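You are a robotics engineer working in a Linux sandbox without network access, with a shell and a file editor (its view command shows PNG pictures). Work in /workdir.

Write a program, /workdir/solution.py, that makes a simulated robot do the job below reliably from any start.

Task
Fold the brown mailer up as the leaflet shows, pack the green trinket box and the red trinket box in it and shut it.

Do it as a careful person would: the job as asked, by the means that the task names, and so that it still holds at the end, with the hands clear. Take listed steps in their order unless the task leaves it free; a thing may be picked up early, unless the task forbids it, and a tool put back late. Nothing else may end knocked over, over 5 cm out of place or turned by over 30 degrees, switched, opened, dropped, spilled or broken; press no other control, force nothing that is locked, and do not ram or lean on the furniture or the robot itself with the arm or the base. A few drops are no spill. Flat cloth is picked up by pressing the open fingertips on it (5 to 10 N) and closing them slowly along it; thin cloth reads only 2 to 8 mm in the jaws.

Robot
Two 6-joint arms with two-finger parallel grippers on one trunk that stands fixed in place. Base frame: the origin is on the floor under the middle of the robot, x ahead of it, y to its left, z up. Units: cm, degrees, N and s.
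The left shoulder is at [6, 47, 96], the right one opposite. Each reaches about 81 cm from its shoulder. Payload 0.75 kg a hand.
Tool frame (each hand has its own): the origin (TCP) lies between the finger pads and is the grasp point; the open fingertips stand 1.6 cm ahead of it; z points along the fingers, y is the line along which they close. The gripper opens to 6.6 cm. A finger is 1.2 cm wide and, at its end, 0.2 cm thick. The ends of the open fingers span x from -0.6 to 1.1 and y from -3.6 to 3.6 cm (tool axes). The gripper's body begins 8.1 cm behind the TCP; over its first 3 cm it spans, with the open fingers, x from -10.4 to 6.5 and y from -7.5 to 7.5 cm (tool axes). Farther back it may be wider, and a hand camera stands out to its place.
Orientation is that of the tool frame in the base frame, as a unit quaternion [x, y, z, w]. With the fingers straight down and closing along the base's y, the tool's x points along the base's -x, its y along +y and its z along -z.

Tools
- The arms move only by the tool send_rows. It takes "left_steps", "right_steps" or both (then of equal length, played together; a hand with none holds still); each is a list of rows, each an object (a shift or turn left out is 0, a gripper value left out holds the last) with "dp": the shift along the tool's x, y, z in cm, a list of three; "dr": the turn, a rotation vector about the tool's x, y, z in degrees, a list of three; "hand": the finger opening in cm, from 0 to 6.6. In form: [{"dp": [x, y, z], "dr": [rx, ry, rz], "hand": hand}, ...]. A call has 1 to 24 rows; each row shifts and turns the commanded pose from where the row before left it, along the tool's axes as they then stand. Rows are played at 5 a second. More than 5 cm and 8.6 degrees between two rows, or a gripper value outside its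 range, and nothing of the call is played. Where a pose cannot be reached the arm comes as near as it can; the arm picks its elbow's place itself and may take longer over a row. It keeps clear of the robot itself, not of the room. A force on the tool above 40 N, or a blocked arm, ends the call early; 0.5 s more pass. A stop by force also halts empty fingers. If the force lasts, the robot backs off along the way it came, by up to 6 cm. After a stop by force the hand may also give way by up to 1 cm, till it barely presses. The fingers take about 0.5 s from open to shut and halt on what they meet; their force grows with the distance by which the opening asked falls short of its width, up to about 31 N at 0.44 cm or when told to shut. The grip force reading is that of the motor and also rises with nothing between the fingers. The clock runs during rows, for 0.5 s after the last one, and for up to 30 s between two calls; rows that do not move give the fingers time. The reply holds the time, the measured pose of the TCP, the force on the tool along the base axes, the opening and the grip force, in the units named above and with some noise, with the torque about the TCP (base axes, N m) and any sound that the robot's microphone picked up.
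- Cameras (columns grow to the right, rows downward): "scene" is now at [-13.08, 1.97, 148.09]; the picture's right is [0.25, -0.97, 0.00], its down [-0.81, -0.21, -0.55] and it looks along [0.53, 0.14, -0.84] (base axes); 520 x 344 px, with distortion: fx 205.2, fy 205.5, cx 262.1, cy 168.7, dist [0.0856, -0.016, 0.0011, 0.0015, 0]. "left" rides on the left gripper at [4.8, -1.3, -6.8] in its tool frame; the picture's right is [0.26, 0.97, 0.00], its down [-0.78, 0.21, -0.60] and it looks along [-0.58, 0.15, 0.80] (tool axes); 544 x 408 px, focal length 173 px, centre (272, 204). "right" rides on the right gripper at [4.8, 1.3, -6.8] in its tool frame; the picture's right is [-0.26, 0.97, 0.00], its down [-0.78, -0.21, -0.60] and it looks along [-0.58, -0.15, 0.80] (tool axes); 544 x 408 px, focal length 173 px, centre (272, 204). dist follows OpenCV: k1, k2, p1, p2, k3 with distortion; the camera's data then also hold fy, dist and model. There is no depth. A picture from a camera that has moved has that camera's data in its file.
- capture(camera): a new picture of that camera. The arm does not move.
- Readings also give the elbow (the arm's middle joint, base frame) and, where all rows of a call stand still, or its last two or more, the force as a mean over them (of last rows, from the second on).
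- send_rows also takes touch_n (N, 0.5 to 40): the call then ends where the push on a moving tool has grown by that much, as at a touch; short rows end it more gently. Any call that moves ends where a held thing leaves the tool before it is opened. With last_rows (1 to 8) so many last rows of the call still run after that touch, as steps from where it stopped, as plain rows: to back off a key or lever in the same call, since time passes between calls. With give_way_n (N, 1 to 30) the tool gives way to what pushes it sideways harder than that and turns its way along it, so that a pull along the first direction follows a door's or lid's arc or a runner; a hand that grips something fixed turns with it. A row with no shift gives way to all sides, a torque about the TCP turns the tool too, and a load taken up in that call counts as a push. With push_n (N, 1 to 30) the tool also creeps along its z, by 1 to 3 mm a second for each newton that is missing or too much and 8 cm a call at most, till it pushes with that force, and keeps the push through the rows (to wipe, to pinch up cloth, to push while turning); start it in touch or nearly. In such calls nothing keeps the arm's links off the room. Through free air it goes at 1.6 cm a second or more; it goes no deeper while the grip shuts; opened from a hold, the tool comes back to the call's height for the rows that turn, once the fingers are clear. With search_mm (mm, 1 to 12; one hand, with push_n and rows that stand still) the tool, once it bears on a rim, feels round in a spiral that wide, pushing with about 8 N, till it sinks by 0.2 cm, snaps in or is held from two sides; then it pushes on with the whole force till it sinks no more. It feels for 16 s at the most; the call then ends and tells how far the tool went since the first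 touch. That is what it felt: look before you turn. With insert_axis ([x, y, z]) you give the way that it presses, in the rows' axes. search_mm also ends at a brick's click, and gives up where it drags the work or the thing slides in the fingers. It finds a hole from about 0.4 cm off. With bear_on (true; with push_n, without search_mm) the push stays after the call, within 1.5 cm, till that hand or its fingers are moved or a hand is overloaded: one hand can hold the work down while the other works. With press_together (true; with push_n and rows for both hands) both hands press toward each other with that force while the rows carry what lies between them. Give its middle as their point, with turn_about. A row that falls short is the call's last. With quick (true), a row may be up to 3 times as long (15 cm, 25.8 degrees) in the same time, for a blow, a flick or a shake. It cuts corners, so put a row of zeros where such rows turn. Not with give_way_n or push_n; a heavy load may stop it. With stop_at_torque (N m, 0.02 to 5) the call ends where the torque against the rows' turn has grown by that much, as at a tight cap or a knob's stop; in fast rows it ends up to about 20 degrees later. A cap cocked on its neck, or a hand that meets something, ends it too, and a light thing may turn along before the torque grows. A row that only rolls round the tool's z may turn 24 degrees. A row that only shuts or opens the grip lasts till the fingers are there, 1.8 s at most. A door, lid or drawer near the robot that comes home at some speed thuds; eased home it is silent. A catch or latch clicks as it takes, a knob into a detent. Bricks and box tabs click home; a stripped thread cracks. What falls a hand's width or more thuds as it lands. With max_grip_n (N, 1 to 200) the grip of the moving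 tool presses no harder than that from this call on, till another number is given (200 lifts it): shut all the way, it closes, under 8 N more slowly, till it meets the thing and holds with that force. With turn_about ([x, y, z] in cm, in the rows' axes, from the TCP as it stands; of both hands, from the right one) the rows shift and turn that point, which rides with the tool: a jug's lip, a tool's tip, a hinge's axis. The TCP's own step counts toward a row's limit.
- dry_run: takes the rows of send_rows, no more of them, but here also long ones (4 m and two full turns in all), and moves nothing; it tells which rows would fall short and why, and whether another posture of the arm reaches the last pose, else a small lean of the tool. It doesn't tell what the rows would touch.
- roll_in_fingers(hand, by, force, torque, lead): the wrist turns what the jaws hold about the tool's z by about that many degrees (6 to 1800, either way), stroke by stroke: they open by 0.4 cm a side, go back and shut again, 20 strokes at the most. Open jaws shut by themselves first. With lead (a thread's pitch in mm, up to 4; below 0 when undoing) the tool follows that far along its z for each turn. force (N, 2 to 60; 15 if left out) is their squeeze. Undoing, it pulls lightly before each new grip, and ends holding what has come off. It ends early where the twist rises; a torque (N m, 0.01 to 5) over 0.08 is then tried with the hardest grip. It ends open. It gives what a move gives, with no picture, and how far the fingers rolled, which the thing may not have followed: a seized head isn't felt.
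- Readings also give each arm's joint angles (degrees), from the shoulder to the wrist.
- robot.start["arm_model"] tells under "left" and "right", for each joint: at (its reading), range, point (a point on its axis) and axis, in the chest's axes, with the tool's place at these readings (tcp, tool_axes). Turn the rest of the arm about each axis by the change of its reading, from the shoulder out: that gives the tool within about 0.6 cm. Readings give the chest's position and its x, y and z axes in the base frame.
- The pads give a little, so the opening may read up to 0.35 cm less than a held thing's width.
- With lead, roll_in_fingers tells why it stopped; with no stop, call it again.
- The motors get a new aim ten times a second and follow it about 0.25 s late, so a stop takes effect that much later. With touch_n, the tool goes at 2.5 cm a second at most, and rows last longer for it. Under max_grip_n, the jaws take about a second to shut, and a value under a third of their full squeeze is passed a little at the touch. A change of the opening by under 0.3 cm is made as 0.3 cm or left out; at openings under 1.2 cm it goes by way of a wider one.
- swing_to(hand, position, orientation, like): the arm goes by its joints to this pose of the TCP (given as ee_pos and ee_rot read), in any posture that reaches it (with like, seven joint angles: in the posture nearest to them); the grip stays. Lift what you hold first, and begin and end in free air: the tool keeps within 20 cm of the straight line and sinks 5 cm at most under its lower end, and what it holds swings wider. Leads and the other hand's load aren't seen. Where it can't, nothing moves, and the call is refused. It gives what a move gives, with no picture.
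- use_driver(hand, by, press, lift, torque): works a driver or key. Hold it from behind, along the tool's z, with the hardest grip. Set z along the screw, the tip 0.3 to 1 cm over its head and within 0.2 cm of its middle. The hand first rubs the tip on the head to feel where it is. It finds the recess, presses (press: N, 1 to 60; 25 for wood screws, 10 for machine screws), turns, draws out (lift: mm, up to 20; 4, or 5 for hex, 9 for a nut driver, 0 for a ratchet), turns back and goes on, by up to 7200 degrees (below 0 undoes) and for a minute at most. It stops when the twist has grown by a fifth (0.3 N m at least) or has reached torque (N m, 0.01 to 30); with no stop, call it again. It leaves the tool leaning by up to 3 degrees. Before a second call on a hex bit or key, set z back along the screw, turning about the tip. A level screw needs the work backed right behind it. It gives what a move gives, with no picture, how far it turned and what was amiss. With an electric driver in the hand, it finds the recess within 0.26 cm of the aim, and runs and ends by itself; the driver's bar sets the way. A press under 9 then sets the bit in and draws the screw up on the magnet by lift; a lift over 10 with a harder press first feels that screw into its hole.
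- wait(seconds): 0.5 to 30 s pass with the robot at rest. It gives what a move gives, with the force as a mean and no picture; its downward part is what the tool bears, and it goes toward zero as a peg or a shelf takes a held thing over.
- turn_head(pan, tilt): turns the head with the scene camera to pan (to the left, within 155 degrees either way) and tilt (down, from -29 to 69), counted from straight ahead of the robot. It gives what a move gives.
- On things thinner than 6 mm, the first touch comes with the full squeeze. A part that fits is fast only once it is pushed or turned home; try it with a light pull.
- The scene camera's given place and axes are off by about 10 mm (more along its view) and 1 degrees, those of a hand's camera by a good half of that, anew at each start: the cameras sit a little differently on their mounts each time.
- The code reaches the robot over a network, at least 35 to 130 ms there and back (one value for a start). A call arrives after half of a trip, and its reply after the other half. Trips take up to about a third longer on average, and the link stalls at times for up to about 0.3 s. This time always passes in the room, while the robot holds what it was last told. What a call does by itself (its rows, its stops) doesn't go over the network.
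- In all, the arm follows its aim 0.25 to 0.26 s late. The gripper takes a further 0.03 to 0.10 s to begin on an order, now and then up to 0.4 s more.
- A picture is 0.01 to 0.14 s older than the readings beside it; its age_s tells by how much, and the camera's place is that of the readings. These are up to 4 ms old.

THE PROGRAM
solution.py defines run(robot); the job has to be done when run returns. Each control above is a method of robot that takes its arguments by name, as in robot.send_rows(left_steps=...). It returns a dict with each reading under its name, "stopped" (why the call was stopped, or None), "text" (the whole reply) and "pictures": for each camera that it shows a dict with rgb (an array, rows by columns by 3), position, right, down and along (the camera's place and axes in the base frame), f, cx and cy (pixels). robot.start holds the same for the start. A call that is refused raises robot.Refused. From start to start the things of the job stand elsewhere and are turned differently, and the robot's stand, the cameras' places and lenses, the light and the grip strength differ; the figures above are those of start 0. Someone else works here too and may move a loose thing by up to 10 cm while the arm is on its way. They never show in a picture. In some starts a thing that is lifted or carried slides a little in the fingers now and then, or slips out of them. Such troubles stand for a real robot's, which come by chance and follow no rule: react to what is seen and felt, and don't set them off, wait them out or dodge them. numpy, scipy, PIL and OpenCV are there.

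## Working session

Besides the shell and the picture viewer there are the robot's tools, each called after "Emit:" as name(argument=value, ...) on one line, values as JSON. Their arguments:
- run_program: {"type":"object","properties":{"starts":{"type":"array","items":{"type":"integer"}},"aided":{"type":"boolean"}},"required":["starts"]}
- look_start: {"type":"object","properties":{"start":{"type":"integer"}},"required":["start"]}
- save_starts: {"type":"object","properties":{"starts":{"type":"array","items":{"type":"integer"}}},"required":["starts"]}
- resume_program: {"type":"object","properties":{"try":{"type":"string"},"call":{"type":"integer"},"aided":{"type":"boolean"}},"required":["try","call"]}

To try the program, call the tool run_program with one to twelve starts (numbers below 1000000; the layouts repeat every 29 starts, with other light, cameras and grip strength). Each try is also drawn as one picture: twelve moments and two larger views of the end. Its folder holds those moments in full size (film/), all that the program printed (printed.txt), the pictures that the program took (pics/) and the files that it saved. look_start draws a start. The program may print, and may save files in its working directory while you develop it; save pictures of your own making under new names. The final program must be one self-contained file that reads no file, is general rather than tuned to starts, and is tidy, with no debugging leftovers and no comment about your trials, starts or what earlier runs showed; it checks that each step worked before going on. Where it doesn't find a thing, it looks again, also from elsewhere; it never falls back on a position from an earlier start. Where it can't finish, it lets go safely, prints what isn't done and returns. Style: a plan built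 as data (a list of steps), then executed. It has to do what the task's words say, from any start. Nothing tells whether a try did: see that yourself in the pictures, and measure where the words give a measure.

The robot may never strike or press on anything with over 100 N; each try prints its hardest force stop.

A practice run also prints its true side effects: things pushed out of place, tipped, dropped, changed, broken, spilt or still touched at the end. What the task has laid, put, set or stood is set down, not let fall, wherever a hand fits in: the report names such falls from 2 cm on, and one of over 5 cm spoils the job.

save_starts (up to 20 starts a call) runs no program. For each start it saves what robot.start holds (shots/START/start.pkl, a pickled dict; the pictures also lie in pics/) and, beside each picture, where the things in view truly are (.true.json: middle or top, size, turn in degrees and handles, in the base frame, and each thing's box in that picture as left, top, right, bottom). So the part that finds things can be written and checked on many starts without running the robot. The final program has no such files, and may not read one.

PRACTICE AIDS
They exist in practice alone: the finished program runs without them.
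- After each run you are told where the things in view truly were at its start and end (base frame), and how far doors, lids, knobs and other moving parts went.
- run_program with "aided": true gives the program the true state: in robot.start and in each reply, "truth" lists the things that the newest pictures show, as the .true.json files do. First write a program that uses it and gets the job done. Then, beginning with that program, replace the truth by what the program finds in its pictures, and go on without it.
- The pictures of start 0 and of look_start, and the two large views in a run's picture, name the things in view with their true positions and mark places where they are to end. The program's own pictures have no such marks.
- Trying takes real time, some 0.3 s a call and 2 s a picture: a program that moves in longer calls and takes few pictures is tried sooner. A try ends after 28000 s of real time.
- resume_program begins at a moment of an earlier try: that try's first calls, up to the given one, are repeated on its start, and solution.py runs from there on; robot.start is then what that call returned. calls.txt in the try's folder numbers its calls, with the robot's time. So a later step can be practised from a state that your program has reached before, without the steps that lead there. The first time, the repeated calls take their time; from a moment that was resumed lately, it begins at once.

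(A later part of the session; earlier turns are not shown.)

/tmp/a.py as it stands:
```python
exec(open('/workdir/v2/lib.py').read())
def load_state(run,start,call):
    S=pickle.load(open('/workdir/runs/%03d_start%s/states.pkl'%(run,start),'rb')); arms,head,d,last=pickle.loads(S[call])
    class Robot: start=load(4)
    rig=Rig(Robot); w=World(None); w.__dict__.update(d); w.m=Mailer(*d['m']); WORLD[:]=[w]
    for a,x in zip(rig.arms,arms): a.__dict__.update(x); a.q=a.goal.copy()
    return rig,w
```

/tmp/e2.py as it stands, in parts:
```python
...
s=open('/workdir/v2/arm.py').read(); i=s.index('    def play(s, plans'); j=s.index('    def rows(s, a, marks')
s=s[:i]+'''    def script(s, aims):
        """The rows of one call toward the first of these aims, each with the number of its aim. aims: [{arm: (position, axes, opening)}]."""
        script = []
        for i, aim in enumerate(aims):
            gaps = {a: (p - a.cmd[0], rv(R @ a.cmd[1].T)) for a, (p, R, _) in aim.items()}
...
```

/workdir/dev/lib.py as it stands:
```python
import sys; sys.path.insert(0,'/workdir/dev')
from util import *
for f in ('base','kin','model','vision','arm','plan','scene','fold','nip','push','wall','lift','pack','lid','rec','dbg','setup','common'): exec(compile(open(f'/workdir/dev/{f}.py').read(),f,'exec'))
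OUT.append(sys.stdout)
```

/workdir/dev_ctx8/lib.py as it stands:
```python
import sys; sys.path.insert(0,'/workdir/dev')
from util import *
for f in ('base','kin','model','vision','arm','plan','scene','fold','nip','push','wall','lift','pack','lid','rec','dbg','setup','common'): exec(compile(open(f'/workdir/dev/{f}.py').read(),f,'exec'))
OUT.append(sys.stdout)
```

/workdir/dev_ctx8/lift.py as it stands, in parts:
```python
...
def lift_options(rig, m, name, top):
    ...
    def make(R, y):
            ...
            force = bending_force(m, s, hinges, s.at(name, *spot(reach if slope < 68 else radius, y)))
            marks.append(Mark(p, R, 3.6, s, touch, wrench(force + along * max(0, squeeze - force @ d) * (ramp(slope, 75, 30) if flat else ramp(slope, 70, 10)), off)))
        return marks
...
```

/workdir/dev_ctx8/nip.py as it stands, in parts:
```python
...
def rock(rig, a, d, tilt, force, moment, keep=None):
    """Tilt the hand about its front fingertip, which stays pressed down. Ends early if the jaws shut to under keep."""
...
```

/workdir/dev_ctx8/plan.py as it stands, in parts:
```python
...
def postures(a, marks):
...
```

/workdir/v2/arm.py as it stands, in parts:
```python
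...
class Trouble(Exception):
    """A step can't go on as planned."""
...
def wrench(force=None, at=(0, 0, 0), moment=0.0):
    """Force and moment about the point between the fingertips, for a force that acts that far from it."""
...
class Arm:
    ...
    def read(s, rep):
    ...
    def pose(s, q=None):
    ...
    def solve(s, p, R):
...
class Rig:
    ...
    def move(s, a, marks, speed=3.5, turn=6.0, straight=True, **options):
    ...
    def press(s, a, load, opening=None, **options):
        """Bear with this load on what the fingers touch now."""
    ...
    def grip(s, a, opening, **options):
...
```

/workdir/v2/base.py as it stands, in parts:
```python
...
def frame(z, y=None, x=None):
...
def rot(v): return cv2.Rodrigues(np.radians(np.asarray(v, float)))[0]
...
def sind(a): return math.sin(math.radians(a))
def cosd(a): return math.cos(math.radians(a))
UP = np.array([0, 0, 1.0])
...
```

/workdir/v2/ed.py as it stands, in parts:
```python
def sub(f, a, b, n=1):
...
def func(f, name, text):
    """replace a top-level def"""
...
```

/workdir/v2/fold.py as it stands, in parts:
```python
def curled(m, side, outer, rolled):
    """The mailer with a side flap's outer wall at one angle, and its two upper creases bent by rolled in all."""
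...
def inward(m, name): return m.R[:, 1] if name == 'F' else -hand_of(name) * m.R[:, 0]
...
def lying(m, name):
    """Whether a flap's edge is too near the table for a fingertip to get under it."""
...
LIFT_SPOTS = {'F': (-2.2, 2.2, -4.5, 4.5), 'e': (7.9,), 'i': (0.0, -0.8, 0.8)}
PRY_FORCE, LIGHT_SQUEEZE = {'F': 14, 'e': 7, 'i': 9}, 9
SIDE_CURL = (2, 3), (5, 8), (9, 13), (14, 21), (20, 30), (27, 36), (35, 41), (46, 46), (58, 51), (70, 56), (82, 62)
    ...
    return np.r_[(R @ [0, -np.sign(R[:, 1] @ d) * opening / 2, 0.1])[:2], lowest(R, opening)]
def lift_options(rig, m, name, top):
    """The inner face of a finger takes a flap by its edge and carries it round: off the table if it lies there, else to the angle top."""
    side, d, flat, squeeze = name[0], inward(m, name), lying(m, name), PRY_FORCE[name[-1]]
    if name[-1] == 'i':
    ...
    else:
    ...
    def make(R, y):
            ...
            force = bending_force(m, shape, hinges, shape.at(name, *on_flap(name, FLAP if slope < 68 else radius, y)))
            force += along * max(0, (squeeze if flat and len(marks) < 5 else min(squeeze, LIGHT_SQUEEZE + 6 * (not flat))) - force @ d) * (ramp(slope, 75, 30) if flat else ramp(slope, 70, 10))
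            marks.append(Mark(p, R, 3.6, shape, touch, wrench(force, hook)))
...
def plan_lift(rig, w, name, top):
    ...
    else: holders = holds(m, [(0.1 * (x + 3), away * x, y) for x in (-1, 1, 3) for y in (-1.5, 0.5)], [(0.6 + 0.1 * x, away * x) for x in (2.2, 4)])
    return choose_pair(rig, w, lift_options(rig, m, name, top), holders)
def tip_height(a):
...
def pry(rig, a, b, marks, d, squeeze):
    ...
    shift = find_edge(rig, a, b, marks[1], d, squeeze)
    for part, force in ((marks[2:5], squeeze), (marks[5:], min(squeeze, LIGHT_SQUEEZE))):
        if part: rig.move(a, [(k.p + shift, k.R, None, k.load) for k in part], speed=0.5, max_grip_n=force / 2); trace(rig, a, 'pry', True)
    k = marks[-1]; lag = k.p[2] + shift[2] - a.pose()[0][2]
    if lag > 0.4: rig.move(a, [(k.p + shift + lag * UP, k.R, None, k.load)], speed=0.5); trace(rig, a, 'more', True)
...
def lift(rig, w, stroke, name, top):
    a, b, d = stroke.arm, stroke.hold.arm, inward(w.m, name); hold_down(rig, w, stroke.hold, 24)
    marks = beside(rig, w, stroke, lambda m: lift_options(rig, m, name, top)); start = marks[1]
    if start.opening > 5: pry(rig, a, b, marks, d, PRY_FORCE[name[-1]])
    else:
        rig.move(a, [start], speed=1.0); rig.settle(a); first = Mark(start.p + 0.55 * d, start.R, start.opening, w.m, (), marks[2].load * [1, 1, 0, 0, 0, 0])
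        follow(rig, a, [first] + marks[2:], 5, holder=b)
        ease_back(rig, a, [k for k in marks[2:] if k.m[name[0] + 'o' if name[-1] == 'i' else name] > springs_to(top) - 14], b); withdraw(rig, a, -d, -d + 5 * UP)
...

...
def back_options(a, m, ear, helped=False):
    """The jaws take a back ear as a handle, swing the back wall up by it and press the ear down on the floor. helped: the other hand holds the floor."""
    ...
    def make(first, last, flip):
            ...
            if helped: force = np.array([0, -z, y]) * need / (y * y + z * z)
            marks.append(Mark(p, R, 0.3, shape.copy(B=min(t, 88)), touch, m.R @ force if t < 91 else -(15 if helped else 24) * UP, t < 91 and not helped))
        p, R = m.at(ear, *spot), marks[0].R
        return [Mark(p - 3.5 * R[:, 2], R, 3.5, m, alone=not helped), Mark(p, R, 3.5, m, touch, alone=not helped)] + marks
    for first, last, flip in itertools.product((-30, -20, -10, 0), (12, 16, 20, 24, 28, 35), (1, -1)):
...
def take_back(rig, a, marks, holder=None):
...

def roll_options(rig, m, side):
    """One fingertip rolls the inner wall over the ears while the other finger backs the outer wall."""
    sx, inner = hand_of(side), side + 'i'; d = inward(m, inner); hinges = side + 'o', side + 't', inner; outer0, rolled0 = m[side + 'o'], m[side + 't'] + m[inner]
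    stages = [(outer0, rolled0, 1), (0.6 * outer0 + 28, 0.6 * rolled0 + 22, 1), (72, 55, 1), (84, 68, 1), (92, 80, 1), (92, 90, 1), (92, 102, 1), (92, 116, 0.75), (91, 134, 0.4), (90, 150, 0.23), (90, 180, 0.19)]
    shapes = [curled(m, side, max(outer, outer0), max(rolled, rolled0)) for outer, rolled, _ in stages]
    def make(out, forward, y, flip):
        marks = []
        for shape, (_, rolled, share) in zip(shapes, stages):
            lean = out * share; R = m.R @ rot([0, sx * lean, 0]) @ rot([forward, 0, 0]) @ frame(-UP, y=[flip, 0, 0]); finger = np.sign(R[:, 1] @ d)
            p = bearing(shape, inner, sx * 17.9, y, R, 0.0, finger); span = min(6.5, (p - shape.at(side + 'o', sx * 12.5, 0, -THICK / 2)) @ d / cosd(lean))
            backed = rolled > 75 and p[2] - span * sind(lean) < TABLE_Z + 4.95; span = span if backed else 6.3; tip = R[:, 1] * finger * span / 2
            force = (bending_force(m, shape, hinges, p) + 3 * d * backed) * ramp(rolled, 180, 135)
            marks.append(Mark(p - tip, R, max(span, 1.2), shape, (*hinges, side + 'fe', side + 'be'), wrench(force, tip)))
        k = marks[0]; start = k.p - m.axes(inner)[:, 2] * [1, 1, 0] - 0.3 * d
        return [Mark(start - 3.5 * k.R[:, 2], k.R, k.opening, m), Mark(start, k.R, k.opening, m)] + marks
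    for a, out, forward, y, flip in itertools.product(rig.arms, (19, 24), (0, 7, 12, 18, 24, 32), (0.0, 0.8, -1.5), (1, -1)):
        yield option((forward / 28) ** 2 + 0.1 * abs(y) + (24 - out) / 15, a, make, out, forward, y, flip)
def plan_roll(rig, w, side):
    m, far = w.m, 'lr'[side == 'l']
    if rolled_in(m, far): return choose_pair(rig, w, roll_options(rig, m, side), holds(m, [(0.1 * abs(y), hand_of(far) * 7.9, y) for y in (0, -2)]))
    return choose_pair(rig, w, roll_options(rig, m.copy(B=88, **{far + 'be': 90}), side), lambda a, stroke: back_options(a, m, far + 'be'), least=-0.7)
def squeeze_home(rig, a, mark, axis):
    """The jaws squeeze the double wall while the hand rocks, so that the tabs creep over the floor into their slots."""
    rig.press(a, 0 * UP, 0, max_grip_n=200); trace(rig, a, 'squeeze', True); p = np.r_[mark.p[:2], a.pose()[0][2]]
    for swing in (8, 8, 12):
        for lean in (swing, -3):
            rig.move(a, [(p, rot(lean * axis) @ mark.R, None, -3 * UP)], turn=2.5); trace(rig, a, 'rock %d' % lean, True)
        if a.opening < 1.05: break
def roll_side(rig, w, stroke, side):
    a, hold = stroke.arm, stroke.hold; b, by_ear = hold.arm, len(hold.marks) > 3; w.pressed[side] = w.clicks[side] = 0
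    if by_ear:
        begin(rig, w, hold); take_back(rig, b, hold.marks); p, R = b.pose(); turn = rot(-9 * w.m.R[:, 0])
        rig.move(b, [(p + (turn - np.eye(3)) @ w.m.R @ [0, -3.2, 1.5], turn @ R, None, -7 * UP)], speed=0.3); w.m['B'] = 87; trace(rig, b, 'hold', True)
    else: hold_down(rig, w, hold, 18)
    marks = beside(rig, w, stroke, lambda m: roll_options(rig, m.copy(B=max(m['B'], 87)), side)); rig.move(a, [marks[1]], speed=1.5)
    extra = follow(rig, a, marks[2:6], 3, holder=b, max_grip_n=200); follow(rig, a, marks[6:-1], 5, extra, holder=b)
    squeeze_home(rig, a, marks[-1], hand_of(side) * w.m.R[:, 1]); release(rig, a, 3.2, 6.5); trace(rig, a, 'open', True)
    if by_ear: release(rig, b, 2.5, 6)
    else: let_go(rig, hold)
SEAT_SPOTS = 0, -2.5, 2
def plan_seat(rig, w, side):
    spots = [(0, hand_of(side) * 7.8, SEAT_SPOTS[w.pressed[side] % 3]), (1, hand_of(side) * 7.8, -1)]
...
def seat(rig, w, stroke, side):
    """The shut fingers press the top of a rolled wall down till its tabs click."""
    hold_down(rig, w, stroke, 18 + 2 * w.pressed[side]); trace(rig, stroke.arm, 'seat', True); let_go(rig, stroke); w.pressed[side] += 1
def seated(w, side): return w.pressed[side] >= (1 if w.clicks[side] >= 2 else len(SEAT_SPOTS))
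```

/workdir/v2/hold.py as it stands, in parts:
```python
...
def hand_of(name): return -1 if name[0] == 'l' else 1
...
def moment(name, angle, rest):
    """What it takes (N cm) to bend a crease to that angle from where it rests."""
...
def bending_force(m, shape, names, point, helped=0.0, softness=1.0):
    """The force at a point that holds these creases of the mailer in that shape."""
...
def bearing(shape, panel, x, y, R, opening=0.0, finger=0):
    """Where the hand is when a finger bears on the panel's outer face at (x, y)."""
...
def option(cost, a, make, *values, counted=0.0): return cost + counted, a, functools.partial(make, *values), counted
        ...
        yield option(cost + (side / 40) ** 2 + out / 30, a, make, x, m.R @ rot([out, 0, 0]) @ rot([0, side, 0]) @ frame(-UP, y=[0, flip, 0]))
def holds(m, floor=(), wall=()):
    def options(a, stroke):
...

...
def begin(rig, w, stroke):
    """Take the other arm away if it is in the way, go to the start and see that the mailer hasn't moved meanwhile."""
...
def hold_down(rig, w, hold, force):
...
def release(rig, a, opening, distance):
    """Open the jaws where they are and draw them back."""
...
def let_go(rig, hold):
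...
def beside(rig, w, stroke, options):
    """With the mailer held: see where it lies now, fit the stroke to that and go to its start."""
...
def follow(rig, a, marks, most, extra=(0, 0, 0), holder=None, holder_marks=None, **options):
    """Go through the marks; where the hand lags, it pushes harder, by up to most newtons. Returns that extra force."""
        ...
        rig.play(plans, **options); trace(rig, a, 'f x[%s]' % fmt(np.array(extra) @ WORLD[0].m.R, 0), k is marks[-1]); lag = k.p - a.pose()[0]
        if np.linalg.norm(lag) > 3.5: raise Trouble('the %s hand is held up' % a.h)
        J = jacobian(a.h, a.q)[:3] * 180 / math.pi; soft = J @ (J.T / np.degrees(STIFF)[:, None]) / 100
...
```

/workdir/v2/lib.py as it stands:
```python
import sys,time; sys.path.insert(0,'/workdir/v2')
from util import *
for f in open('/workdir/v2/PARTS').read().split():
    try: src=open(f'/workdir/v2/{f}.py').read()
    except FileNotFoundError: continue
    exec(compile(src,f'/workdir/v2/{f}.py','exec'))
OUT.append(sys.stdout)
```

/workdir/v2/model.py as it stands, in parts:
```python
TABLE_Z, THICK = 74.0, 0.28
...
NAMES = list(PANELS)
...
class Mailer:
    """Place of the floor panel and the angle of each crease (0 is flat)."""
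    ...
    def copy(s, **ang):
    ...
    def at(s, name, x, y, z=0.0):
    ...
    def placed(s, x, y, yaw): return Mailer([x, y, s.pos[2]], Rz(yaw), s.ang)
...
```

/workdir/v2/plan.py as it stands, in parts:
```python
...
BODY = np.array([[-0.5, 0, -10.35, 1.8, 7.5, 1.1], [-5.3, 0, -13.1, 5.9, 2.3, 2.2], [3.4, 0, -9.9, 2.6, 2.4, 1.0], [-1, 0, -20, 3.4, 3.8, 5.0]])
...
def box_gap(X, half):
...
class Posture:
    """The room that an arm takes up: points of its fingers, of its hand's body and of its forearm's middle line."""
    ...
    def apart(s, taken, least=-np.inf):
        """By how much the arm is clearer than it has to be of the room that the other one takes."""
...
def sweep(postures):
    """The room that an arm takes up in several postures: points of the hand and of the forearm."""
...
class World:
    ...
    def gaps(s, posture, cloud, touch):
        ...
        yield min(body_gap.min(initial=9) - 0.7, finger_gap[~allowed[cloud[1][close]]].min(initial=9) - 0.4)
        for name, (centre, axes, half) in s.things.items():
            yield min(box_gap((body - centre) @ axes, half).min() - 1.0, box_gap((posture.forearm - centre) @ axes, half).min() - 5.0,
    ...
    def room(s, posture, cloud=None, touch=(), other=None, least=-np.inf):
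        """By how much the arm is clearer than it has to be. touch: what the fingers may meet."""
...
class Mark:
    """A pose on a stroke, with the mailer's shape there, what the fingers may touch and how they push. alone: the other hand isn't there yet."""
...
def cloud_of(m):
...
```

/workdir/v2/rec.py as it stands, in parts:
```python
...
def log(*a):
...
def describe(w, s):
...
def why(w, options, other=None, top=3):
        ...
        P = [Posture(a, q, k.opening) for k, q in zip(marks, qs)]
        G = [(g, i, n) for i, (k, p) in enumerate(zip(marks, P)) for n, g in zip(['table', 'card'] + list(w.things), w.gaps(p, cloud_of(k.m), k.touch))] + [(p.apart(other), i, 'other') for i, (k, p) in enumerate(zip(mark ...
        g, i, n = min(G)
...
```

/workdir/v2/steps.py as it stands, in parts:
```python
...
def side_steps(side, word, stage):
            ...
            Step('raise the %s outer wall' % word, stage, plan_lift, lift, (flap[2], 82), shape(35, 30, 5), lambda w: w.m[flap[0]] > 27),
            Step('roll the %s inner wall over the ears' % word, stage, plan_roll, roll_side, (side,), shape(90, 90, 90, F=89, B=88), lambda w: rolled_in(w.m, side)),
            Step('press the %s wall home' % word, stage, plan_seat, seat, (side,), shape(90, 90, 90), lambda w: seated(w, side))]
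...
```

```bash
cd /workdir; cat > /tmp/e.py <<'E'
exec(open('/workdir/v2/ed.py').read())
# pry
sub('fold',"PRY_FORCE, LIGHT_SQUEEZE = {'F': 14, 'e': 7, 'i': 9}, 9","PRY_FORCE = {'F': 14, 'e': 7, 'i': 9}")
sub('fold',"max(0, (squeeze if flat and len(marks) < 5 else min(squeeze, LIGHT_SQUEEZE + 6 * (not flat))) - force @ d)","max(0, squeeze - force @ d)")
sub('fold',"""    for part, force in ((marks[2:5], squeeze), (marks[5:], min(squeeze, LIGHT_SQUEEZE))):
        if part: rig.move(a, [(k.p + shift, k.R, None, k.load) for k in part], speed=0.5, max_grip_n=force / 2); trace(rig, a, 'pry', True)
""","""    rig.move(a, [(k.p + shift, k.R, None, k.load) for k in marks[2:]], speed=0.5); trace(rig, a, 'pry', True)
""")
sub('fold',"def lift_options(rig, m, name, top):","def lift_options(rig, m, name, top, flat):")
sub('fold',"off the table if it lies there, else to the angle top.","off the table if it lies flat, else to the angle top.")
sub('fold',"side, d, flat, squeeze = name[0], inward(m, name), lying(m, name), PRY_FORCE[name[-1]]","side, d, squeeze = name[0], inward(m, name), PRY_FORCE[name[-1]]")
sub('fold',"choose_pair(rig, w, lift_options(rig, m, name, top), holders)","choose_pair(rig, w, lift_options(rig, m, name, top, lying(m, name)), holders)")
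sub('fold',"a, b, d = stroke.arm, stroke.hold.arm, inward(w.m, name); hold_down(rig, w, stroke.hold, 24)","a, b, d, flat = stroke.arm, stroke.hold.arm, inward(w.m, name), lying(w.m, name); hold_down(rig, w, stroke.hold, 24)")
sub('fold',"lift_options(rig, m, name, top)); start = marks[1]\n    if start.opening > 5:","lift_options(rig, m, name, top, flat)); start = marks[1]\n    if flat:")
# forearm against the mailer
sub('plan',"        for name, (centre, axes, half) in s.things.items():","        yield cdist(cloud[0][cloud[0][:, 2] > posture.forearm[:, 2].min() - 7], posture.forearm[5:]).min(initial=9) - 5.4\n        for name, (centre, axes, half) in s.things.items():")
sub('rec',"['table', 'card'] + list(w.things)","['table', 'card', 'forearm'] + list(w.things)")
# back wall: the eased hold belongs to the plan
sub('fold',"""m.R @ force if t < 91 else -(15 if helped else 24) * UP, t < 91 and not helped))
        p, R = m.at(ear, *spot), marks[0].R
""","""m.R @ force if t < 91 else -(15 if helped else 24) * UP, not helped))
        k, turn = marks[-1], rot(-9 * m.R[:, 0]); p, R = m.at(ear, *spot), marks[0].R
        if not helped: marks.append(Mark(k.p + (turn - np.eye(3)) @ m.R @ [0, -3.2, 1.5] - 0.2 * m.R[:, 1], turn @ k.R, 0.3, k.m, touch))
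""")
func('fold','roll_options','''
def roll_options(rig, m, side):
    """One fingertip rolls the inner wall over the ears while the other finger backs the outer wall. A flap that is curled already is first raised by that other finger."""
    sx, outer, inner = hand_of(side), side + 'o', side + 'i'; d = inward(m, inner); hinges = outer, side + 't', inner; outer0, rolled0 = m[outer], m[side + 't'] + m[inner]; touch = (*hinges, side + 'fe', side + 'be')
    raising = [curled(m, side, max(angle, outer0), rolled0) for angle in (0, 65, 80, 92) if rolled0 > 66]
    stages = [] if raising else [(outer0, rolled0, 1), (0.6 * outer0 + 28, 0.6 * rolled0 + 22, 1), (72, 55, 1), (84, 68, 1)]
    stages += [stage for stage in ROLL if stage[1] > min(rolled0 - 8, 140)]; shapes = [curled(m, side, max(angle, outer0), max(rolled, rolled0)) for angle, rolled, _ in stages]
    def make(out, forward, y, flip):
        axes = lambda lean: m.R @ rot([0, sx * lean, 0]) @ rot([forward, 0, 0]) @ frame(-UP, y=[flip, 0, 0]); finger = np.sign(axes(0)[:, 1] @ d); marks = []
        for shape in raising:
            R = axes(40); force = shape.axes(outer)[:, 2] * moment(outer, shape[outer], outer0) / 3.9
            marks.append(Mark(bearing(shape, outer, sx * 12.2, y, R, 6.3, -finger), R, 6.3, shape, touch, wrench(force, -R[:, 1] * finger * 3.15)))
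        for shape, (_, rolled, share) in zip(shapes, stages):
            lean = out * share; R = axes(lean); p = bearing(shape, inner, sx * 17.9, y, R, 0.0, finger); span = min(6.5, (p - shape.at(outer, sx * 12.5, 0, -THICK / 2)) @ d / cosd(lean))
            backed = rolled > 75 and p[2] - span * sind(lean) < TABLE_Z + 4.95; span = span if backed else 6.3; tip = R[:, 1] * finger * span / 2
            force = (bending_force(m, shape, hinges, p) + 3 * d * backed) * ramp(rolled, 180, 135)
            marks.append(Mark(p - tip, R, max(span, 1.2), shape, touch, wrench(force, tip)))
        k, last = marks[0], marks[-1]; start = k.p - (0.5 * m.axes(outer)[:, 2] if raising else m.axes(inner)[:, 2] * [1, 1, 0] + 0.3 * d)
        return [Mark(start - (5 if raising else 3.5) * k.R[:, 2], k.R, k.opening, m), Mark(start, k.R, k.opening, m, touch[:3] * bool(raising)), *marks, Mark(last.p, axes(-5), 1.2, last.m, touch)]
    for a, out, forward, y, flip in itertools.product(rig.arms, (19, 24), (0, 7, 12, 18, 24, 32), (0.0, 0.8, -1.5, -2.3), (1, -1)):
        yield option((forward / 28) ** 2 + 0.1 * y * y + (24 - out) / 15, a, make, out, forward, y, flip)
''')
sub('fold',"\ndef roll_options(","\nROLL = (92, 80, 1), (92, 90, 1), (92, 102, 1), (92, 116, 0.75), (91, 134, 0.4), (90, 150, 0.23), (90, 180, 0.19)\ndef roll_options(")
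func('fold','squeeze_home','''
def squeeze_home(rig, a, mark, axis):
    """The jaws squeeze the double wall and rock. Leaning out lets the tabs creep over the floor; leaning in draws them down into their slots, till they click."""
    rig.press(a, 0 * UP, 0, max_grip_n=200); trace(rig, a, 'squeeze', True); p, heard = np.r_[mark.p[:2], a.pose()[0][2]], rig.clicks
    for swing in (5, 8, 12, 12):
        if a.opening > 2.6: raise Trouble('the inner wall is caught')
        for lean, down in ((swing, 1), (-4, 4), (-10, 12))[a.opening < 1.0 and swing < 6:]:
            rig.move(a, [(p, rot(lean * axis) @ mark.R, None, -down * UP)], turn=2.5); trace(rig, a, 'rock %d' % lean, True)
            if rig.clicks > heard or (lean < 0 and a.opening > 1.15): break
        if rig.clicks > heard: break
    rig.move(a, [(p, rot(-4 * axis) @ mark.R, None, -4 * UP)], turn=2.5)
''')
func('fold','roll_side','''
def roll_side(rig, w, stroke, side):
    a, hold = stroke.arm, stroke.hold; b, by_ear = hold.arm, len(hold.marks) > 3; w.pressed[side] = w.clicks[side] = 0
    if by_ear:
        begin(rig, w, hold); take_back(rig, b, hold.marks[:-1]); (p, R), (pressed, eased) = b.pose(), hold.marks[-2:]
        rig.move(b, [(p + eased.p - pressed.p + 0.2 * w.m.R[:, 1], eased.R @ pressed.R.T @ R, None, -7 * UP)], speed=0.3); w.m['B'] = 87; trace(rig, b, 'hold', True)
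    else: hold_down(rig, w, hold, 18)
    marks = beside(rig, w, stroke, lambda m: roll_options(rig, m.copy(B=max(m['B'], 87)), side)); rig.move(a, [marks[1]], speed=1.5)
    extra = follow(rig, a, marks[2:6], 3, holder=b, max_grip_n=200); follow(rig, a, marks[6:-2], 5, extra, holder=b)
    squeeze_home(rig, a, marks[-2], hand_of(side) * w.m.R[:, 1]); release(rig, a, 3.2, 6.5); trace(rig, a, 'open', True)
    if by_ear: release(rig, b, 2.5, 6)
    else: let_go(rig, hold)
''')
sub('hold',"        if np.linalg.norm(lag) > 3.5: raise","        if np.linalg.norm(lag) > 3.5 or (k.opening and a.opening > k.opening + 0.3 and a.squeeze > 14): raise")
sub('fold',"hold_down(rig, w, stroke, 18 + 2 * w.pressed[side])","hold_down(rig, w, stroke, min(32, 22 + 7 * w.pressed[side]))")
sub('fold',"def seated(w, side): return w.pressed[side] >= (1 if w.clicks[side] >= 2 else len(SEAT_SPOTS))","def seated(w, side): return w.pressed[side] >= (1 if w.clicks[side] else len(SEAT_SPOTS) + 1)")
E
python3 /tmp/e.py; cat > /tmp/b.py <<'E'
exec(open('/tmp/a.py').read())
for st,call in ((3,595),(8,558),(0,556),(10,546),(13,539),(8,609),(0,935),(13,672)):
    rig,w=load_state(54,st,call); t=time.time(); side='l' if call>660 else 'r'
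    try: s=plan_roll(rig,w,side); print(st,call,fmt(w.m.pos[:2]),round(w.m.yaw),'%.1fs'%(time.time()-t),'pair gap %.2f'%s.hold.postures[-1].apart(s.taken),'y %.1f'%((s.marks[-1].p-w.m.pos)@w.m.R[:,1]),end=''); describe(w,s)
    except NoRoom as e: print(st,call,e)
E
python3 /tmp/b.py
```

```text
3 595 there is no room for both hands
8 558 there is no room for both hands
0 556 there is no room for both hands
10 546 there is no room for both hands
13 539 there is no room for both hands
8 609 there is no room for both hands
0 935 38.0 2.7 -86 0.7s pair gap 1.95 y -1.5  plan left cost 1.7 gap 0.80 z[0.3 0.0 -0.9] x[0.0 1.0 0.0] hold [7.9 -2.0 5.8] z[-0.2 0.1 -1.0]
13 672 37.2 2.7 -75 0.7s pair gap 1.29 y -1.5  plan left cost 1.4 gap 0.81 z[0.3 0.0 -0.9] x[0.0 1.0 0.0] hold [7.9 -2.0 5.7] z[-0.1 0.2 -1.0]
```

```bash
cd /workdir; cat > /tmp/b.py <<'E'
exec(open('/tmp/a.py').read())
rig,w=load_state(54,3,595)
for place in ((34.9,1.7,-86),(38,2,-86),(40,3,-80)):
    w.m=m=w.m.placed(*place); print(place)
    H=[]
    for o in back_options(rig.left,m,'lbe'):
        for s in strokes(w,[o]): H.append((o[2].args,s))
    print(' holds',sorted(set((a[1],a[2]) for a,s in H)))
    R=[]
    for o in roll_options(rig,m.copy(B=88,lbe=90),'r'):
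        if o[1] is rig.right and o[2].args[0]==24 and o[2].args[2] in (0,-2.3):
            for s in strokes(w,[o]): R.append((o[2].args,s))
    seen={}
    for a,h in H: seen.setdefault(a[1:],h)
    for a,s in R:
        print('  ',a,'c%.1f g%.2f'%(s.cost,s.gap),' '.join('%s:%.1f/%.1f'%(k,h.postures[-1].apart(sweep(s.postures[:-1])),h.postures[-1].apart(sweep(s.postures[-1:]))) for k,h in seen.items() if k[0] in (16,24,35)))
E
python3 /tmp/b.py
```

```text
(34.9, 1.7, -86)
 holds [(28, 1)]
(38, 2, -86)
 holds [(28, 1), (35, 1)]
(40, 3, -80)
 holds [(28, 1), (35, 1)]
   (24, 18, -2.3, -1) c3.0 g0.24 (35, 1):-0.2/-1.2
```

```bash
cd /workdir; cat > /tmp/c.py <<'E'
exec(open('/tmp/a.py').read())
# smallest forearm-to-mailer distances that did occur, by forearm point
best=[]
for st in (0,3,8,10,13):
    L=pickle.load(open('/workdir/runs/054_start%d/log.pkl'%st,'rb')); K=pickle.load(open('/workdir/runs/054_start%d/looks.pkl'%st,'rb'))
    rig,w=load_state(54,st,max(pickle.load(open('/workdir/runs/054_start%d/states.pkl'%st,'rb'))))
    for e in K:
        if e['kind']!='glance': continue
        X=cloud_of(Mailer(*e['best']))[0]
        for i in range(e['call'],min(e['call']+22,len(L))):
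            for a in rig.arms:
                P=Posture(a,L[i][1][a.h][0],3); d=cdist(P.forearm,X).min(1); best.append((d,st,i,a.h))
D=np.array([b[0] for b in best])
for j in range(5,13):
    k=np.argsort(D[:,j]); print(j,'%.1f'%D[k[0],j],best[k[0]][1:],'%.1f'%D[k[30],j],'%.1f'%D[k[100],j])
E
python3 /tmp/c.py
```

```text
5 21.1 (8, 810, 'left') 24.5 24.8
6 19.4 (8, 824, 'left') 22.1 22.5
7 17.9 (8, 824, 'left') 19.9 20.3
8 16.6 (8, 824, 'left') 17.6 18.1
9 15.3 (10, 587, 'right') 15.6 16.0
10 13.1 (10, 587, 'right') 13.5 14.1
11 11.0 (10, 587, 'right') 11.7 12.2
12 8.8 (8, 737, 'left') 9.9 10.6
```

```bash
cd /workdir; cat > /tmp/b.py <<'E'
exec(open('/tmp/a.py').read())
rig,w=load_state(54,3,595); m=w.m
for last in (16,20,24,28,35):
    for flip in (1,-1):
        print(last,flip,end=''); why(w,[o for o in back_options(rig.left,m,'lbe') if o[2].args==(-20,last,flip)],top=1)
for fw in (0,7,12,18,24,32):
    for flip in (1,-1):
        print(fw,flip,end=''); why(w,[o for o in roll_options(rig,m.copy(B=88,lbe=90),'r') if o[1] is rig.right and o[2].args==(24,fw,-1.5,flip)],top=1)
E
python3 /tmp/b.py | paste -s -d' \n' | sed 's/  */ /g; s/1 reachable; {}//' | cut -c1-170
```

```text
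16 1  left c0.2 s0.0 gap -1.68 mark 8 body-lw z[0.0 -0.2 -1.0] x[0.0 1.0 -0.2] last z[0.0 0.1 -1.0]
16 -1  left c0.2 s0.0 gap -2.41 mark 8 body-lw z[0.0 -0.2 -1.0] x[0.0 -1.0 0.2] last z[0.0 0.1 -1.0]
20 1  left c0.1 s0.0 gap -1.18 mark 8 body-lw z[0.0 -0.1 -1.0] x[0.0 1.0 -0.1] last z[0.0 0.2 -1.0]
20 -1  left c0.1 s0.0 gap -2.05 mark 8 body-lw z[0.0 -0.1 -1.0] x[0.0 -1.0 0.1] last z[0.0 0.2 -1.0]
24 1  left c0.2 s0.0 gap -0.61 mark 8 body-L z[0.0 -0.1 -1.0] x[0.0 1.0 -0.1] last z[0.0 0.3 -1.0]
24 -1  left c0.2 s0.0 gap -1.77 mark 8 body-L z[0.0 -0.1 -1.0] x[0.0 -1.0 0.1] last z[0.0 0.3 -1.0]
28 1  left c0.3 s0.0 gap -0.17 mark 7 platform z[0.0 -0.1 -1.0] x[0.0 1.0 -0.1] last z[0.0 0.3 -0.9]
28 -1  left c0.3 s0.0 gap -1.64 mark 8 body-L z[0.0 -0.1 -1.0] x[0.0 -1.0 0.1] last z[0.0 0.3 -0.9]
35 1  left c0.7 s0.0 gap -1.52 mark 7 platform z[0.0 -0.1 -1.0] x[0.0 1.0 -0.1] last z[0.0 0.4 -0.9]
35 -1  left c0.7 s0.0 gap -1.27 mark 8 body-T z[0.0 -0.1 -1.0] x[0.0 -1.0 0.1] last z[0.0 0.4 -0.9]
0 1 0 reachable; {'r0q5': 1} 0 -1 
 right c0.2 s0.0 gap -2.74 mark 11 body-rw z[-0.4 0.0 -0.9] x[0.0 -1.0 0.0] last z[0.1 0.0 -1.0] 7 1 0 reachable; {'r0q5': 1}
7 -1  right c0.3 s0.1 gap -2.58 mark 13 body-rw z[-0.4 0.1 -0.9] x[0.0 -1.0 -0.1] last z[0.1 0.1 -1.0]
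12 1 0 reachable; {'r0q5': 1} 12 -1 
 right c0.4 s0.7 gap -1.55 mark 12 body-rw z[-0.4 0.2 -0.9] x[-0.1 -1.0 -0.2] last z[0.1 0.2 -1.0] 18 1 0 reachable; {'r0q4,q5': 1}
18 -1 0 reachable; {'r1q4': 1} 24 1 0 reachable; {'r0q4': 1}
24 -1 0 reachable; {'r0q4': 1} 32 1 
 right c1.5 s1.6 gap -2.70 mark 13 platform z[-0.3 0.5 -0.8] x[0.2 0.8 0.5] last z[0.1 0.5 -0.8] 32 -1 0 reachable; {'r0q4,q5': 1}
```

```bash
cd /workdir; cat > /tmp/b.py <<'E'
exec(open('/tmp/a.py').read())
for st,c0,c1 in ((3,617,631),(0,578,591),(10,571,586)):
    rig,w=load_state(54,st,max(pickle.load(open('/workdir/runs/054_start%d/states.pkl'%st,'rb'))))
    L=pickle.load(open('/workdir/runs/054_start%d/log.pkl'%st,'rb')); out=[]
    for i in range(c0,c1):
        A,B=[Posture(a,L[i][1][a.h][0],o) for a,o in ((rig.right,3),(rig.left,0.3))]
        X=(B.body-A.p)@A.R; g=np.array([box_gap(X-b[:3],b[3:]) for b in BODY]); j,k=np.unravel_index(g.argmin(),g.shape)
        out.append('%.1f/%.1f(b%d f%.1f)'%(A.apart(sweep([B])),g.min(),j,cdist(A.forearm,B.forearm).min()))
    print(st,*out)
    print('  q',fmt(L[c0][1]['right'][0],0),'|',fmt(L[c1-2][1]['right'][0],0))
E
python3 /tmp/b.py
```

```text
3 7.3/11.8(b0 f33.3) 7.3/9.2(b0 f30.4) 6.3/8.0(b0 f26.3) 4.7/6.4(b0 f24.0) 3.2/4.9(b0 f22.3) 2.5/4.2(b0 f21.0) 2.1/3.8(b0 f21.0) 0.3/2.0(b0 f19.4) -1.0/0.7(b0 f17.3) -1.1/0.6(b0 f17.2) -1.1/0.6(b0 f16.6) -0.8/0.9(b0 f16.7) 1.0/2.7(b0 f20.1) -0.5/1.2(b0 f16.4)
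  q 41 20 118 23 29 -167 | 55 34 97 2 36 -135
0 7.3/12.0(b0 f33.7) 7.3/9.3(b0 f30.7) 5.5/7.2(b0 f26.3) 4.3/6.0(b0 f24.4) 2.8/4.5(b0 f22.7) 2.1/3.8(b0 f20.9) 1.7/3.4(b0 f21.1) 0.1/1.8(b0 f19.4) -1.1/0.6(b0 f17.1) -1.0/0.7(b0 f16.5) -0.6/1.1(b0 f16.8) 0.6/2.3(b0 f19.9) -0.8/0.9(b0 f16.2)
  q 39 26 108 19 31 -167 | 53 42 85 0 39 -138
10 7.3/13.5(b0 f37.0) 7.3/12.5(b0 f35.7) 7.3/10.0(b0 f32.9) 7.0/8.7(b0 f28.2) 4.9/6.6(b0 f25.7) 3.0/4.7(b0 f23.4) 2.7/4.4(b0 f23.3) 1.9/3.6(b0 f23.4) 0.6/2.3(b0 f21.5) 0.5/2.2(b0 f21.3) -0.1/1.6(b0 f18.8) -0.5/1.2(b0 f17.6) -0.2/1.5(b0 f17.8) 0.9/2.6(b0 f20.9) -0.5/1.2(b0 f17.0)
  q 53 21 121 31 17 -149 | 61 42 82 2 42 -112
```

```bash
cd /workdir; cat > /tmp/e.py <<'E'
exec(open('/workdir/v2/ed.py').read())
sub('fold',"turn @ k.R, 0.3, k.m, touch))","turn @ k.R, 0.3, k.m.copy(B=85), touch))")
sub('fold',"""    def make(out, forward, y, flip):
        axes = lambda lean: m.R @ rot([0, sx * lean, 0]) @ rot([forward, 0, 0]) @ frame(-UP, y=[flip, 0, 0]); finger = np.sign(axes(0)[:, 1] @ d); marks = []
""","""    def make(out, first, last, y, flip):
        marks = []; axes = lambda lean: m.R @ rot([0, sx * lean, 0]) @ rot([first + (last - first) * min(1, len(marks) / 5), 0, 0]) @ frame(-UP, y=[flip, 0, 0]); finger = np.sign(axes(0)[:, 1] @ d)
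""")
sub('fold',"k, last = marks[0], marks[-1]; start","k, end = marks[0], marks[-1]; start")
sub('fold',"Mark(last.p, axes(-5), 1.2, last.m, touch)]","Mark(end.p, axes(-5), 1.2, end.m, touch)]")
sub('fold',"""    for a, out, forward, y, flip in itertools.product(rig.arms, (19, 24), (0, 7, 12, 18, 24, 32), (0.0, 0.8, -1.5, -2.3), (1, -1)):
        yield option((forward / 28) ** 2 + 0.1 * y * y + (24 - out) / 15, a, make, out, forward, y, flip)
""","""    for a, out, (first, last), y, flip in itertools.product(rig.arms, (19, 24), FORWARD_LEANS, (0.0, -1.5, -2.3), (1, -1)):
        yield option((last / 28) ** 2 + (last - first) / 60 + 0.1 * y * y + (24 - out) / 15, a, make, out, first, last, y, flip)
""")
sub('fold',"\ndef roll_options(","\nFORWARD_LEANS = (0, 0), (7, 7), (-6, 7), (0, 13), (-6, 18), (5, 18), (18, 18), (5, 24), (14, 24), (24, 24), (14, 30)\ndef roll_options(")
sub('hold',"holds(m, floor=(), wall=())","holds(m, floor=(), wall=())") if False else None
E
python3 /tmp/e.py; cat > /tmp/b.py <<'E'
exec(open('/tmp/a.py').read())
rig,w=load_state(54,3,595); m0=w.m; w.things={'platform':w.things['platform']}
for yaw in (-98,-86,-74,-62):
  for y in (2,7):
    out=[]
    for x in (34,36.5,39,41.5):
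        w.m=m0.placed(x,y,yaw)
        try: s=plan_roll(rig,w,'r'); k=s.marks[-2]; out.append('%.1f g%4.1f f%2.0f y%.1f %s'%(s.cost,s.hold.postures[-1].apart(s.taken),np.degrees(np.arcsin(k.R[:,2]@w.m.R[:,1])),(k.p-w.m.pos)@w.m.R[:,1],'+-'[int(k.R[:,0]@w.m.R[:,1]<0)]))
        except NoRoom as e: out.append('-'*22)
    print(yaw,y,' | '.join(out))
E
time python3 /tmp/b.py
```

```text
-98 2 9.4 g-0.6 f24 y-1.5 - | 9.3 g-0.6 f24 y-1.5 - | 9.1 g-0.6 f18 y-1.5 + | 9.4 g-0.6 f18 y-1.5 +
-98 7 9.4 g-0.6 f24 y-1.5 - | 9.3 g-0.6 f24 y-1.5 - | 9.0 g-0.6 f18 y-1.5 + | 8.9 g-0.6 f18 y-1.5 +
-86 2 9.8 g-0.6 f24 y-1.5 - | 9.3 g-0.6 f18 y-1.5 + | 9.4 g-0.6 f18 y-1.5 + | 9.5 g-0.6 f18 y-1.5 +
-86 7 9.2 g-0.6 f24 y-1.5 - | 9.1 g-0.6 f18 y-1.5 + | 9.1 g-0.6 f18 y-1.5 + | 9.0 g-0.6 f24 y-1.5 -
-74 2 ---------------------- | 10.1 g-0.6 f24 y-1.5 - | 9.8 g-0.6 f24 y-1.5 - | 9.5 g-0.6 f24 y-1.5 -
-74 7 ---------------------- | 9.3 g-0.6 f24 y-1.5 - | 9.2 g-0.6 f24 y-1.5 - | 9.0 g-0.6 f24 y-1.5 -
-62 2 ---------------------- | 9.2 g-0.6 f24 y-1.5 - | 8.9 g-0.6 f24 y-1.5 - | 8.6 g-0.6 f24 y-1.5 -
-62 7 ---------------------- | 8.9 g-0.6 f24 y-1.5 - | 8.6 g-0.6 f24 y-1.5 - | 8.5 g-0.6 f24 y-1.5 -
real	0m44.365s
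user	0m44.417s
sys	0m0.096s
```

```bash
cd /workdir; cat > /tmp/b.py <<'E'
exec(open('/tmp/a.py').read())
rig,w=load_state(54,3,595); m0=w.m; w.things={'platform':w.things['platform']}; m=w.m=m0.placed(39,3,-86)
def boxgap(A,B):
    X=(B.body-A.p)@A.R; g=np.array([box_gap(X-b[:3],b[3:]) for b in BODY]); j,k=np.unravel_index(g.argmin(),g.shape); return '%.1f(b%d)'%(g.min(),j)
def post(a,k): return Posture(a,a.solve(k.p,k.R),k.opening)
for last in (24,28):
    h=[o for o in back_options(rig.left,m,'lbe') if o[2].args==(-20,last,1)][0][2](); B=post(rig.left,h[-1]); print('hold',last,'%.2f'%w.room(B,cloud_of(h[-1].m),h[-1].touch))
    for args in ((24,0,0,-1.5,1),(24,0,13,-1.5,1),(24,5,18,-1.5,1),(24,5,18,-2.3,1),(24,5,24,-1.5,1),(24,5,24,-2.3,1),(24,14,24,-1.5,-1),(24,14,24,-2.3,-1)):
        r=[o for o in roll_options(rig,m.copy(B=88,lbe=90),'r') if o[1] is rig.right and o[2].args==args][0][2]()
        print('  ',args,*[boxgap(post(rig.right,k),B) for k in r[-5:]],'room',*['%.1f'%w.room(post(rig.right,k),cloud_of(k.m),k.touch) for k in r[-4:]])
E
python3 /tmp/b.py
```

```text
hold 24 -0.07
   (24, 0, 0, -1.5, 1) 2.4(b0) 1.7(b0) 1.4(b0) 2.1(b0) 0.4(b0) room 0.8 0.8 0.8 0.8
   (24, 0, 13, -1.5, 1) 2.4(b0) 1.7(b0) 1.5(b0) 2.1(b0) 0.4(b0) room 1.5 1.2 0.9 0.8
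   (24, 5, 18, -1.5, 1) 2.4(b0) 1.6(b0) 1.5(b0) 2.1(b0) 1.1(b0) room 1.1 0.9 0.5 0.3
   (24, 5, 18, -2.3, 1) 2.7(b0) 1.6(b0) 1.5(b0) 2.1(b0) 1.9(b0) room 0.6 0.3 -0.1 -0.3
   (24, 5, 24, -1.5, 1) 2.6(b0) 1.6(b0) 1.6(b0) 2.1(b0) 2.1(b0) room 0.7 0.3 -0.1 -0.4
   (24, 5, 24, -2.3, 1) 2.9(b0) 1.9(b0) 2.3(b0) 2.2(b0) 2.8(b0) room 0.2 -0.2 -0.7 -0.9
   (24, 14, 24, -1.5, -1) 2.6(b0) 1.6(b0) 1.5(b0) 2.1(b0) 1.1(b0) room 0.8 0.8 0.6 0.3
   (24, 14, 24, -2.3, -1) 2.9(b0) 1.6(b0) 1.5(b0) 2.1(b0) 1.8(b0) room 0.7 0.3 -0.0 -0.2
hold 28 0.43
   (24, 0, 0, -1.5, 1) 2.4(b0) 1.6(b0) 1.3(b0) 2.1(b0) 0.5(b0) room 0.8 0.8 0.8 0.8
   (24, 0, 13, -1.5, 1) 2.4(b0) 1.6(b0) 1.5(b0) 2.1(b0) 0.5(b0) room 1.5 1.2 0.9 0.8
   (24, 5, 18, -1.5, 1) 2.6(b0) 1.6(b0) 1.5(b0) 2.1(b0) 0.5(b0) room 1.1 0.9 0.5 0.3
   (24, 5, 18, -2.3, 1) 2.8(b0) 1.6(b0) 1.5(b0) 2.1(b0) 1.2(b0) room 0.6 0.3 -0.1 -0.3
   (24, 5, 24, -1.5, 1) 2.6(b0) 1.6(b0) 1.4(b0) 2.1(b0) 1.4(b0) room 0.7 0.3 -0.1 -0.4
   (24, 5, 24, -2.3, 1) 3.0(b0) 1.6(b0) 1.5(b0) 2.1(b0) 2.1(b0) room 0.2 -0.2 -0.7 -0.9
   (24, 14, 24, -1.5, -1) 2.6(b0) 1.6(b0) 1.4(b0) 2.1(b0) 0.6(b0) room 0.8 0.8 0.6 0.3
   (24, 14, 24, -2.3, -1) 3.0(b0) 1.6(b0) 1.4(b0) 2.1(b0) 1.1(b0) room 0.7 0.3 -0.0 -0.2
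```

```bash
cd /workdir; cat > /tmp/e.py <<'E'
exec(open('/workdir/v2/ed.py').read())
sub('fold',"k, end = marks[0], marks[-1]; start","k = marks[0]; start")
sub('fold',", *marks, Mark(end.p, axes(-5), 1.2, end.m, touch)]","] + marks")
sub('fold',"FORWARD_LEANS = (0, 0), (7, 7), (-6, 7), (0, 13), (-6, 18), (5, 18), (18, 18), (5, 24), (14, 24), (24, 24), (14, 30)","FORWARD_LEANS = (0, 0), (7, 7), (-6, 3), (12, 12), (0, 18), (9, 18), (18, 18), (12, 24), (24, 24)")
sub('fold',"(0.0, -1.5, -2.3), (1, -1)):\n        yield option((last / 28) ** 2 + (last - first) / 60 + 0.1 * y * y","(0.0, -1.5), (1, -1)):\n        yield option((last / 28) ** 2 + (last - first) / 60 + 0.1 * abs(y)")
sub('fold',"(91, 134, 0.4), (90, 150, 0.23)","(91, 134, 0.55), (90, 150, 0.4)")
sub('fold',"marks[6:-2], 5","marks[6:-1], 5"); sub('fold',"squeeze_home(rig, a, marks[-2],","squeeze_home(rig, a, marks[-1],")
func('fold','squeeze_home','''
def squeeze_home(rig, a, mark, axis):
    """The jaws squeeze the double wall and rock. Leaning out lets the tabs creep over the floor; leaning in draws them down into their slots, till they click."""
    p, heard = np.r_[mark.p[:2], a.pose()[0][2]], rig.clicks; rig.move(a, [(p, mark.R, 0)], max_grip_n=200); rig.grip(a, 0); trace(rig, a, 'squeeze', True)
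    for swing in (8, 8, 12, 8):
        if a.opening > 2.6: raise Trouble('the inner wall is caught')
        for lean, down, squeeze in ((swing, 2, 200 if a.opening > 1.1 else 2.5), (swing, 2, 200), (-3, 11, 200)):
            rig.move(a, [(p, rot(lean * axis) @ mark.R, None, -down * UP)], turn=2.5, max_grip_n=squeeze); trace(rig, a, 'rock %d' % lean, True)
        if rig.clicks > heard: break
''')
E
python3 /tmp/e.py; cat > /tmp/b.py <<'E'
exec(open('/tmp/a.py').read())
for st,call in ((3,595),(8,558),(0,556),(10,546),(13,539),(8,609),(0,935),(13,672)):
    rig,w=load_state(54,st,call); t=time.time(); side='l' if call>660 else 'r'
    try: s=plan_roll(rig,w,side); print(st,call,fmt(w.m.pos[:2]),round(w.m.yaw),'%.1fs'%(time.time()-t),'pair gap %.2f'%s.hold.postures[-1].apart(s.taken),'hold gap %.2f'%s.hold.gap,'y %.1f'%((s.marks[-1].p-w.m.pos)@w.m.R[:,1]),end=''); describe(w,s)
    except NoRoom as e: print(st,call,e)
E
python3 /tmp/b.py
```

```text
3 595 34.6 1.8 -86 1.2s pair gap 0.13 hold gap -0.07 y -1.5  plan right cost 4.4 gap 0.85 z[-0.3 0.1 -0.9] x[0.0 1.0 0.1] hold [-8.4 2.5 2.2] z[0.0 0.3 -1.0]
8 558 35.3 4.7 -79 1.2s pair gap 0.12 hold gap -0.07 y -1.5  plan right cost 5.5 gap 0.68 z[-0.3 0.2 -0.9] x[-0.1 -1.0 -0.2] hold [-8.4 2.5 2.2] z[0.0 0.3 -1.0]
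0 556 37.5 2.1 -86 1.1s pair gap 0.13 hold gap 1.00 y -1.5  plan right cost 2.2 gap 0.77 z[-0.3 0.0 -0.9] x[0.0 1.0 0.0] hold [-8.4 2.5 2.2] z[0.0 0.4 -0.9]
10 546 35.4 7.1 -104 0.7s pair gap 0.46 hold gap 1.00 y -1.5  plan right cost 1.7 gap 0.83 z[-0.4 -0.1 -0.9] x[0.0 1.0 -0.1] hold [-8.4 2.5 2.2] z[0.0 0.4 -0.9]
13 539 36.5 3.5 -87 0.9s pair gap 0.12 hold gap 0.43 y -1.5  plan right cost 2.5 gap 0.87 z[-0.3 0.1 -0.9] x[0.0 1.0 0.1] hold [-8.4 2.5 2.2] z[0.0 0.3 -0.9]
8 609 there is no room for both hands
0 935 38.0 2.7 -86 1.0s pair gap 2.43 hold gap 0.97 y -1.5  plan left cost 1.6 gap 0.81 z[0.3 0.0 -0.9] x[0.0 1.0 0.0] hold [7.9 -2.0 5.8] z[-0.2 0.1 -1.0]
13 672 37.2 2.7 -75 0.5s pair gap 1.07 hold gap 1.00 y -1.5  plan left cost 1.3 gap 0.91 z[0.3 -0.1 -0.9] x[0.0 1.0 -0.1] hold [7.9 -2.0 5.7] z[0.0 0.2 -1.0]
```

```bash
cd /workdir; cat > /tmp/b.py <<'E'
exec(open('/tmp/a.py').read())
rig,w=load_state(54,8,609); m0=w.m; print(*['%s=%.0f'%(n,m0[n]) for n in NAMES[1:] if m0[n]])
for place in ((33.8,4.1,-77),(37,2,-86),(38,8,-86),(38,4,-98)):
    w.m=m0.placed(*place); why(w,roll_options(rig,w.m.copy(B=88,lbe=90),'r'),top=1)
w.m=m0.placed(37,2,-86).copy(B=88,F=88,ro=90,rt=90,ri=90,lo=51,lt=66,li=36); why(w,roll_options(rig,w.m,'l'),top=1)
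E
python3 /tmp/b.py | cut -c1-200
```

```text
F=82 B=45 lfe=87 lbe=87 rfe=85 rbe=92 ro=47 rt=67 ri=37
   30 reachable; {'l0far': 72, 'r6q4': 3}
    right c1.1 s1.3 gap 0.67 mark 10 finger-floor z[-0.6 0.2 -0.7] x[-0.1 -1.0 -0.2] last z[-0.1 0.4 -0.9]
   25 reachable; {'l0far': 72}
    right c0.9 s0.4 gap -0.37 mark 10 body-rw z[-0.6 0.0 -0.8] x[0.0 -1.0 0.0] last z[-0.1 0.3 -0.9]
   28 reachable; {'l0far': 72, 'r0q5': 8, 'r3q5': 6, 'r4q5': 2, 'r5q5': 6, 'r4q4': 2, 'r5q4': 8, 'r0q4': 8}
    right c0.9 s0.3 gap -0.37 mark 10 body-rw z[-0.6 0.0 -0.8] x[0.0 -1.0 0.0] last z[-0.1 0.3 -0.9]
   18 reachable; {'l0far': 72, 'r4q5': 6, 'r3q5': 2, 'r2q4': 4, 'r3q4': 8, 'r0q4': 10, 'r5q4': 6, 'r4q4': 4, 'r0q3,q4
    right c0.7 s1.4 gap 0.01 mark 1 platform z[-0.6 0.4 -0.7] x[0.3 0.9 0.3] last z[-0.1 0.4 -0.9]
   16 reachable; {'l5q4': 2, 'l0q3': 8, 'l6q4': 7, 'r0far': 72}
    left c0.7 s1.1 gap -1.09 mark 10 body-L z[0.6 0.0 -0.8] x[0.0 -1.0 0.0] last z[0.1 0.3 -0.9]
```

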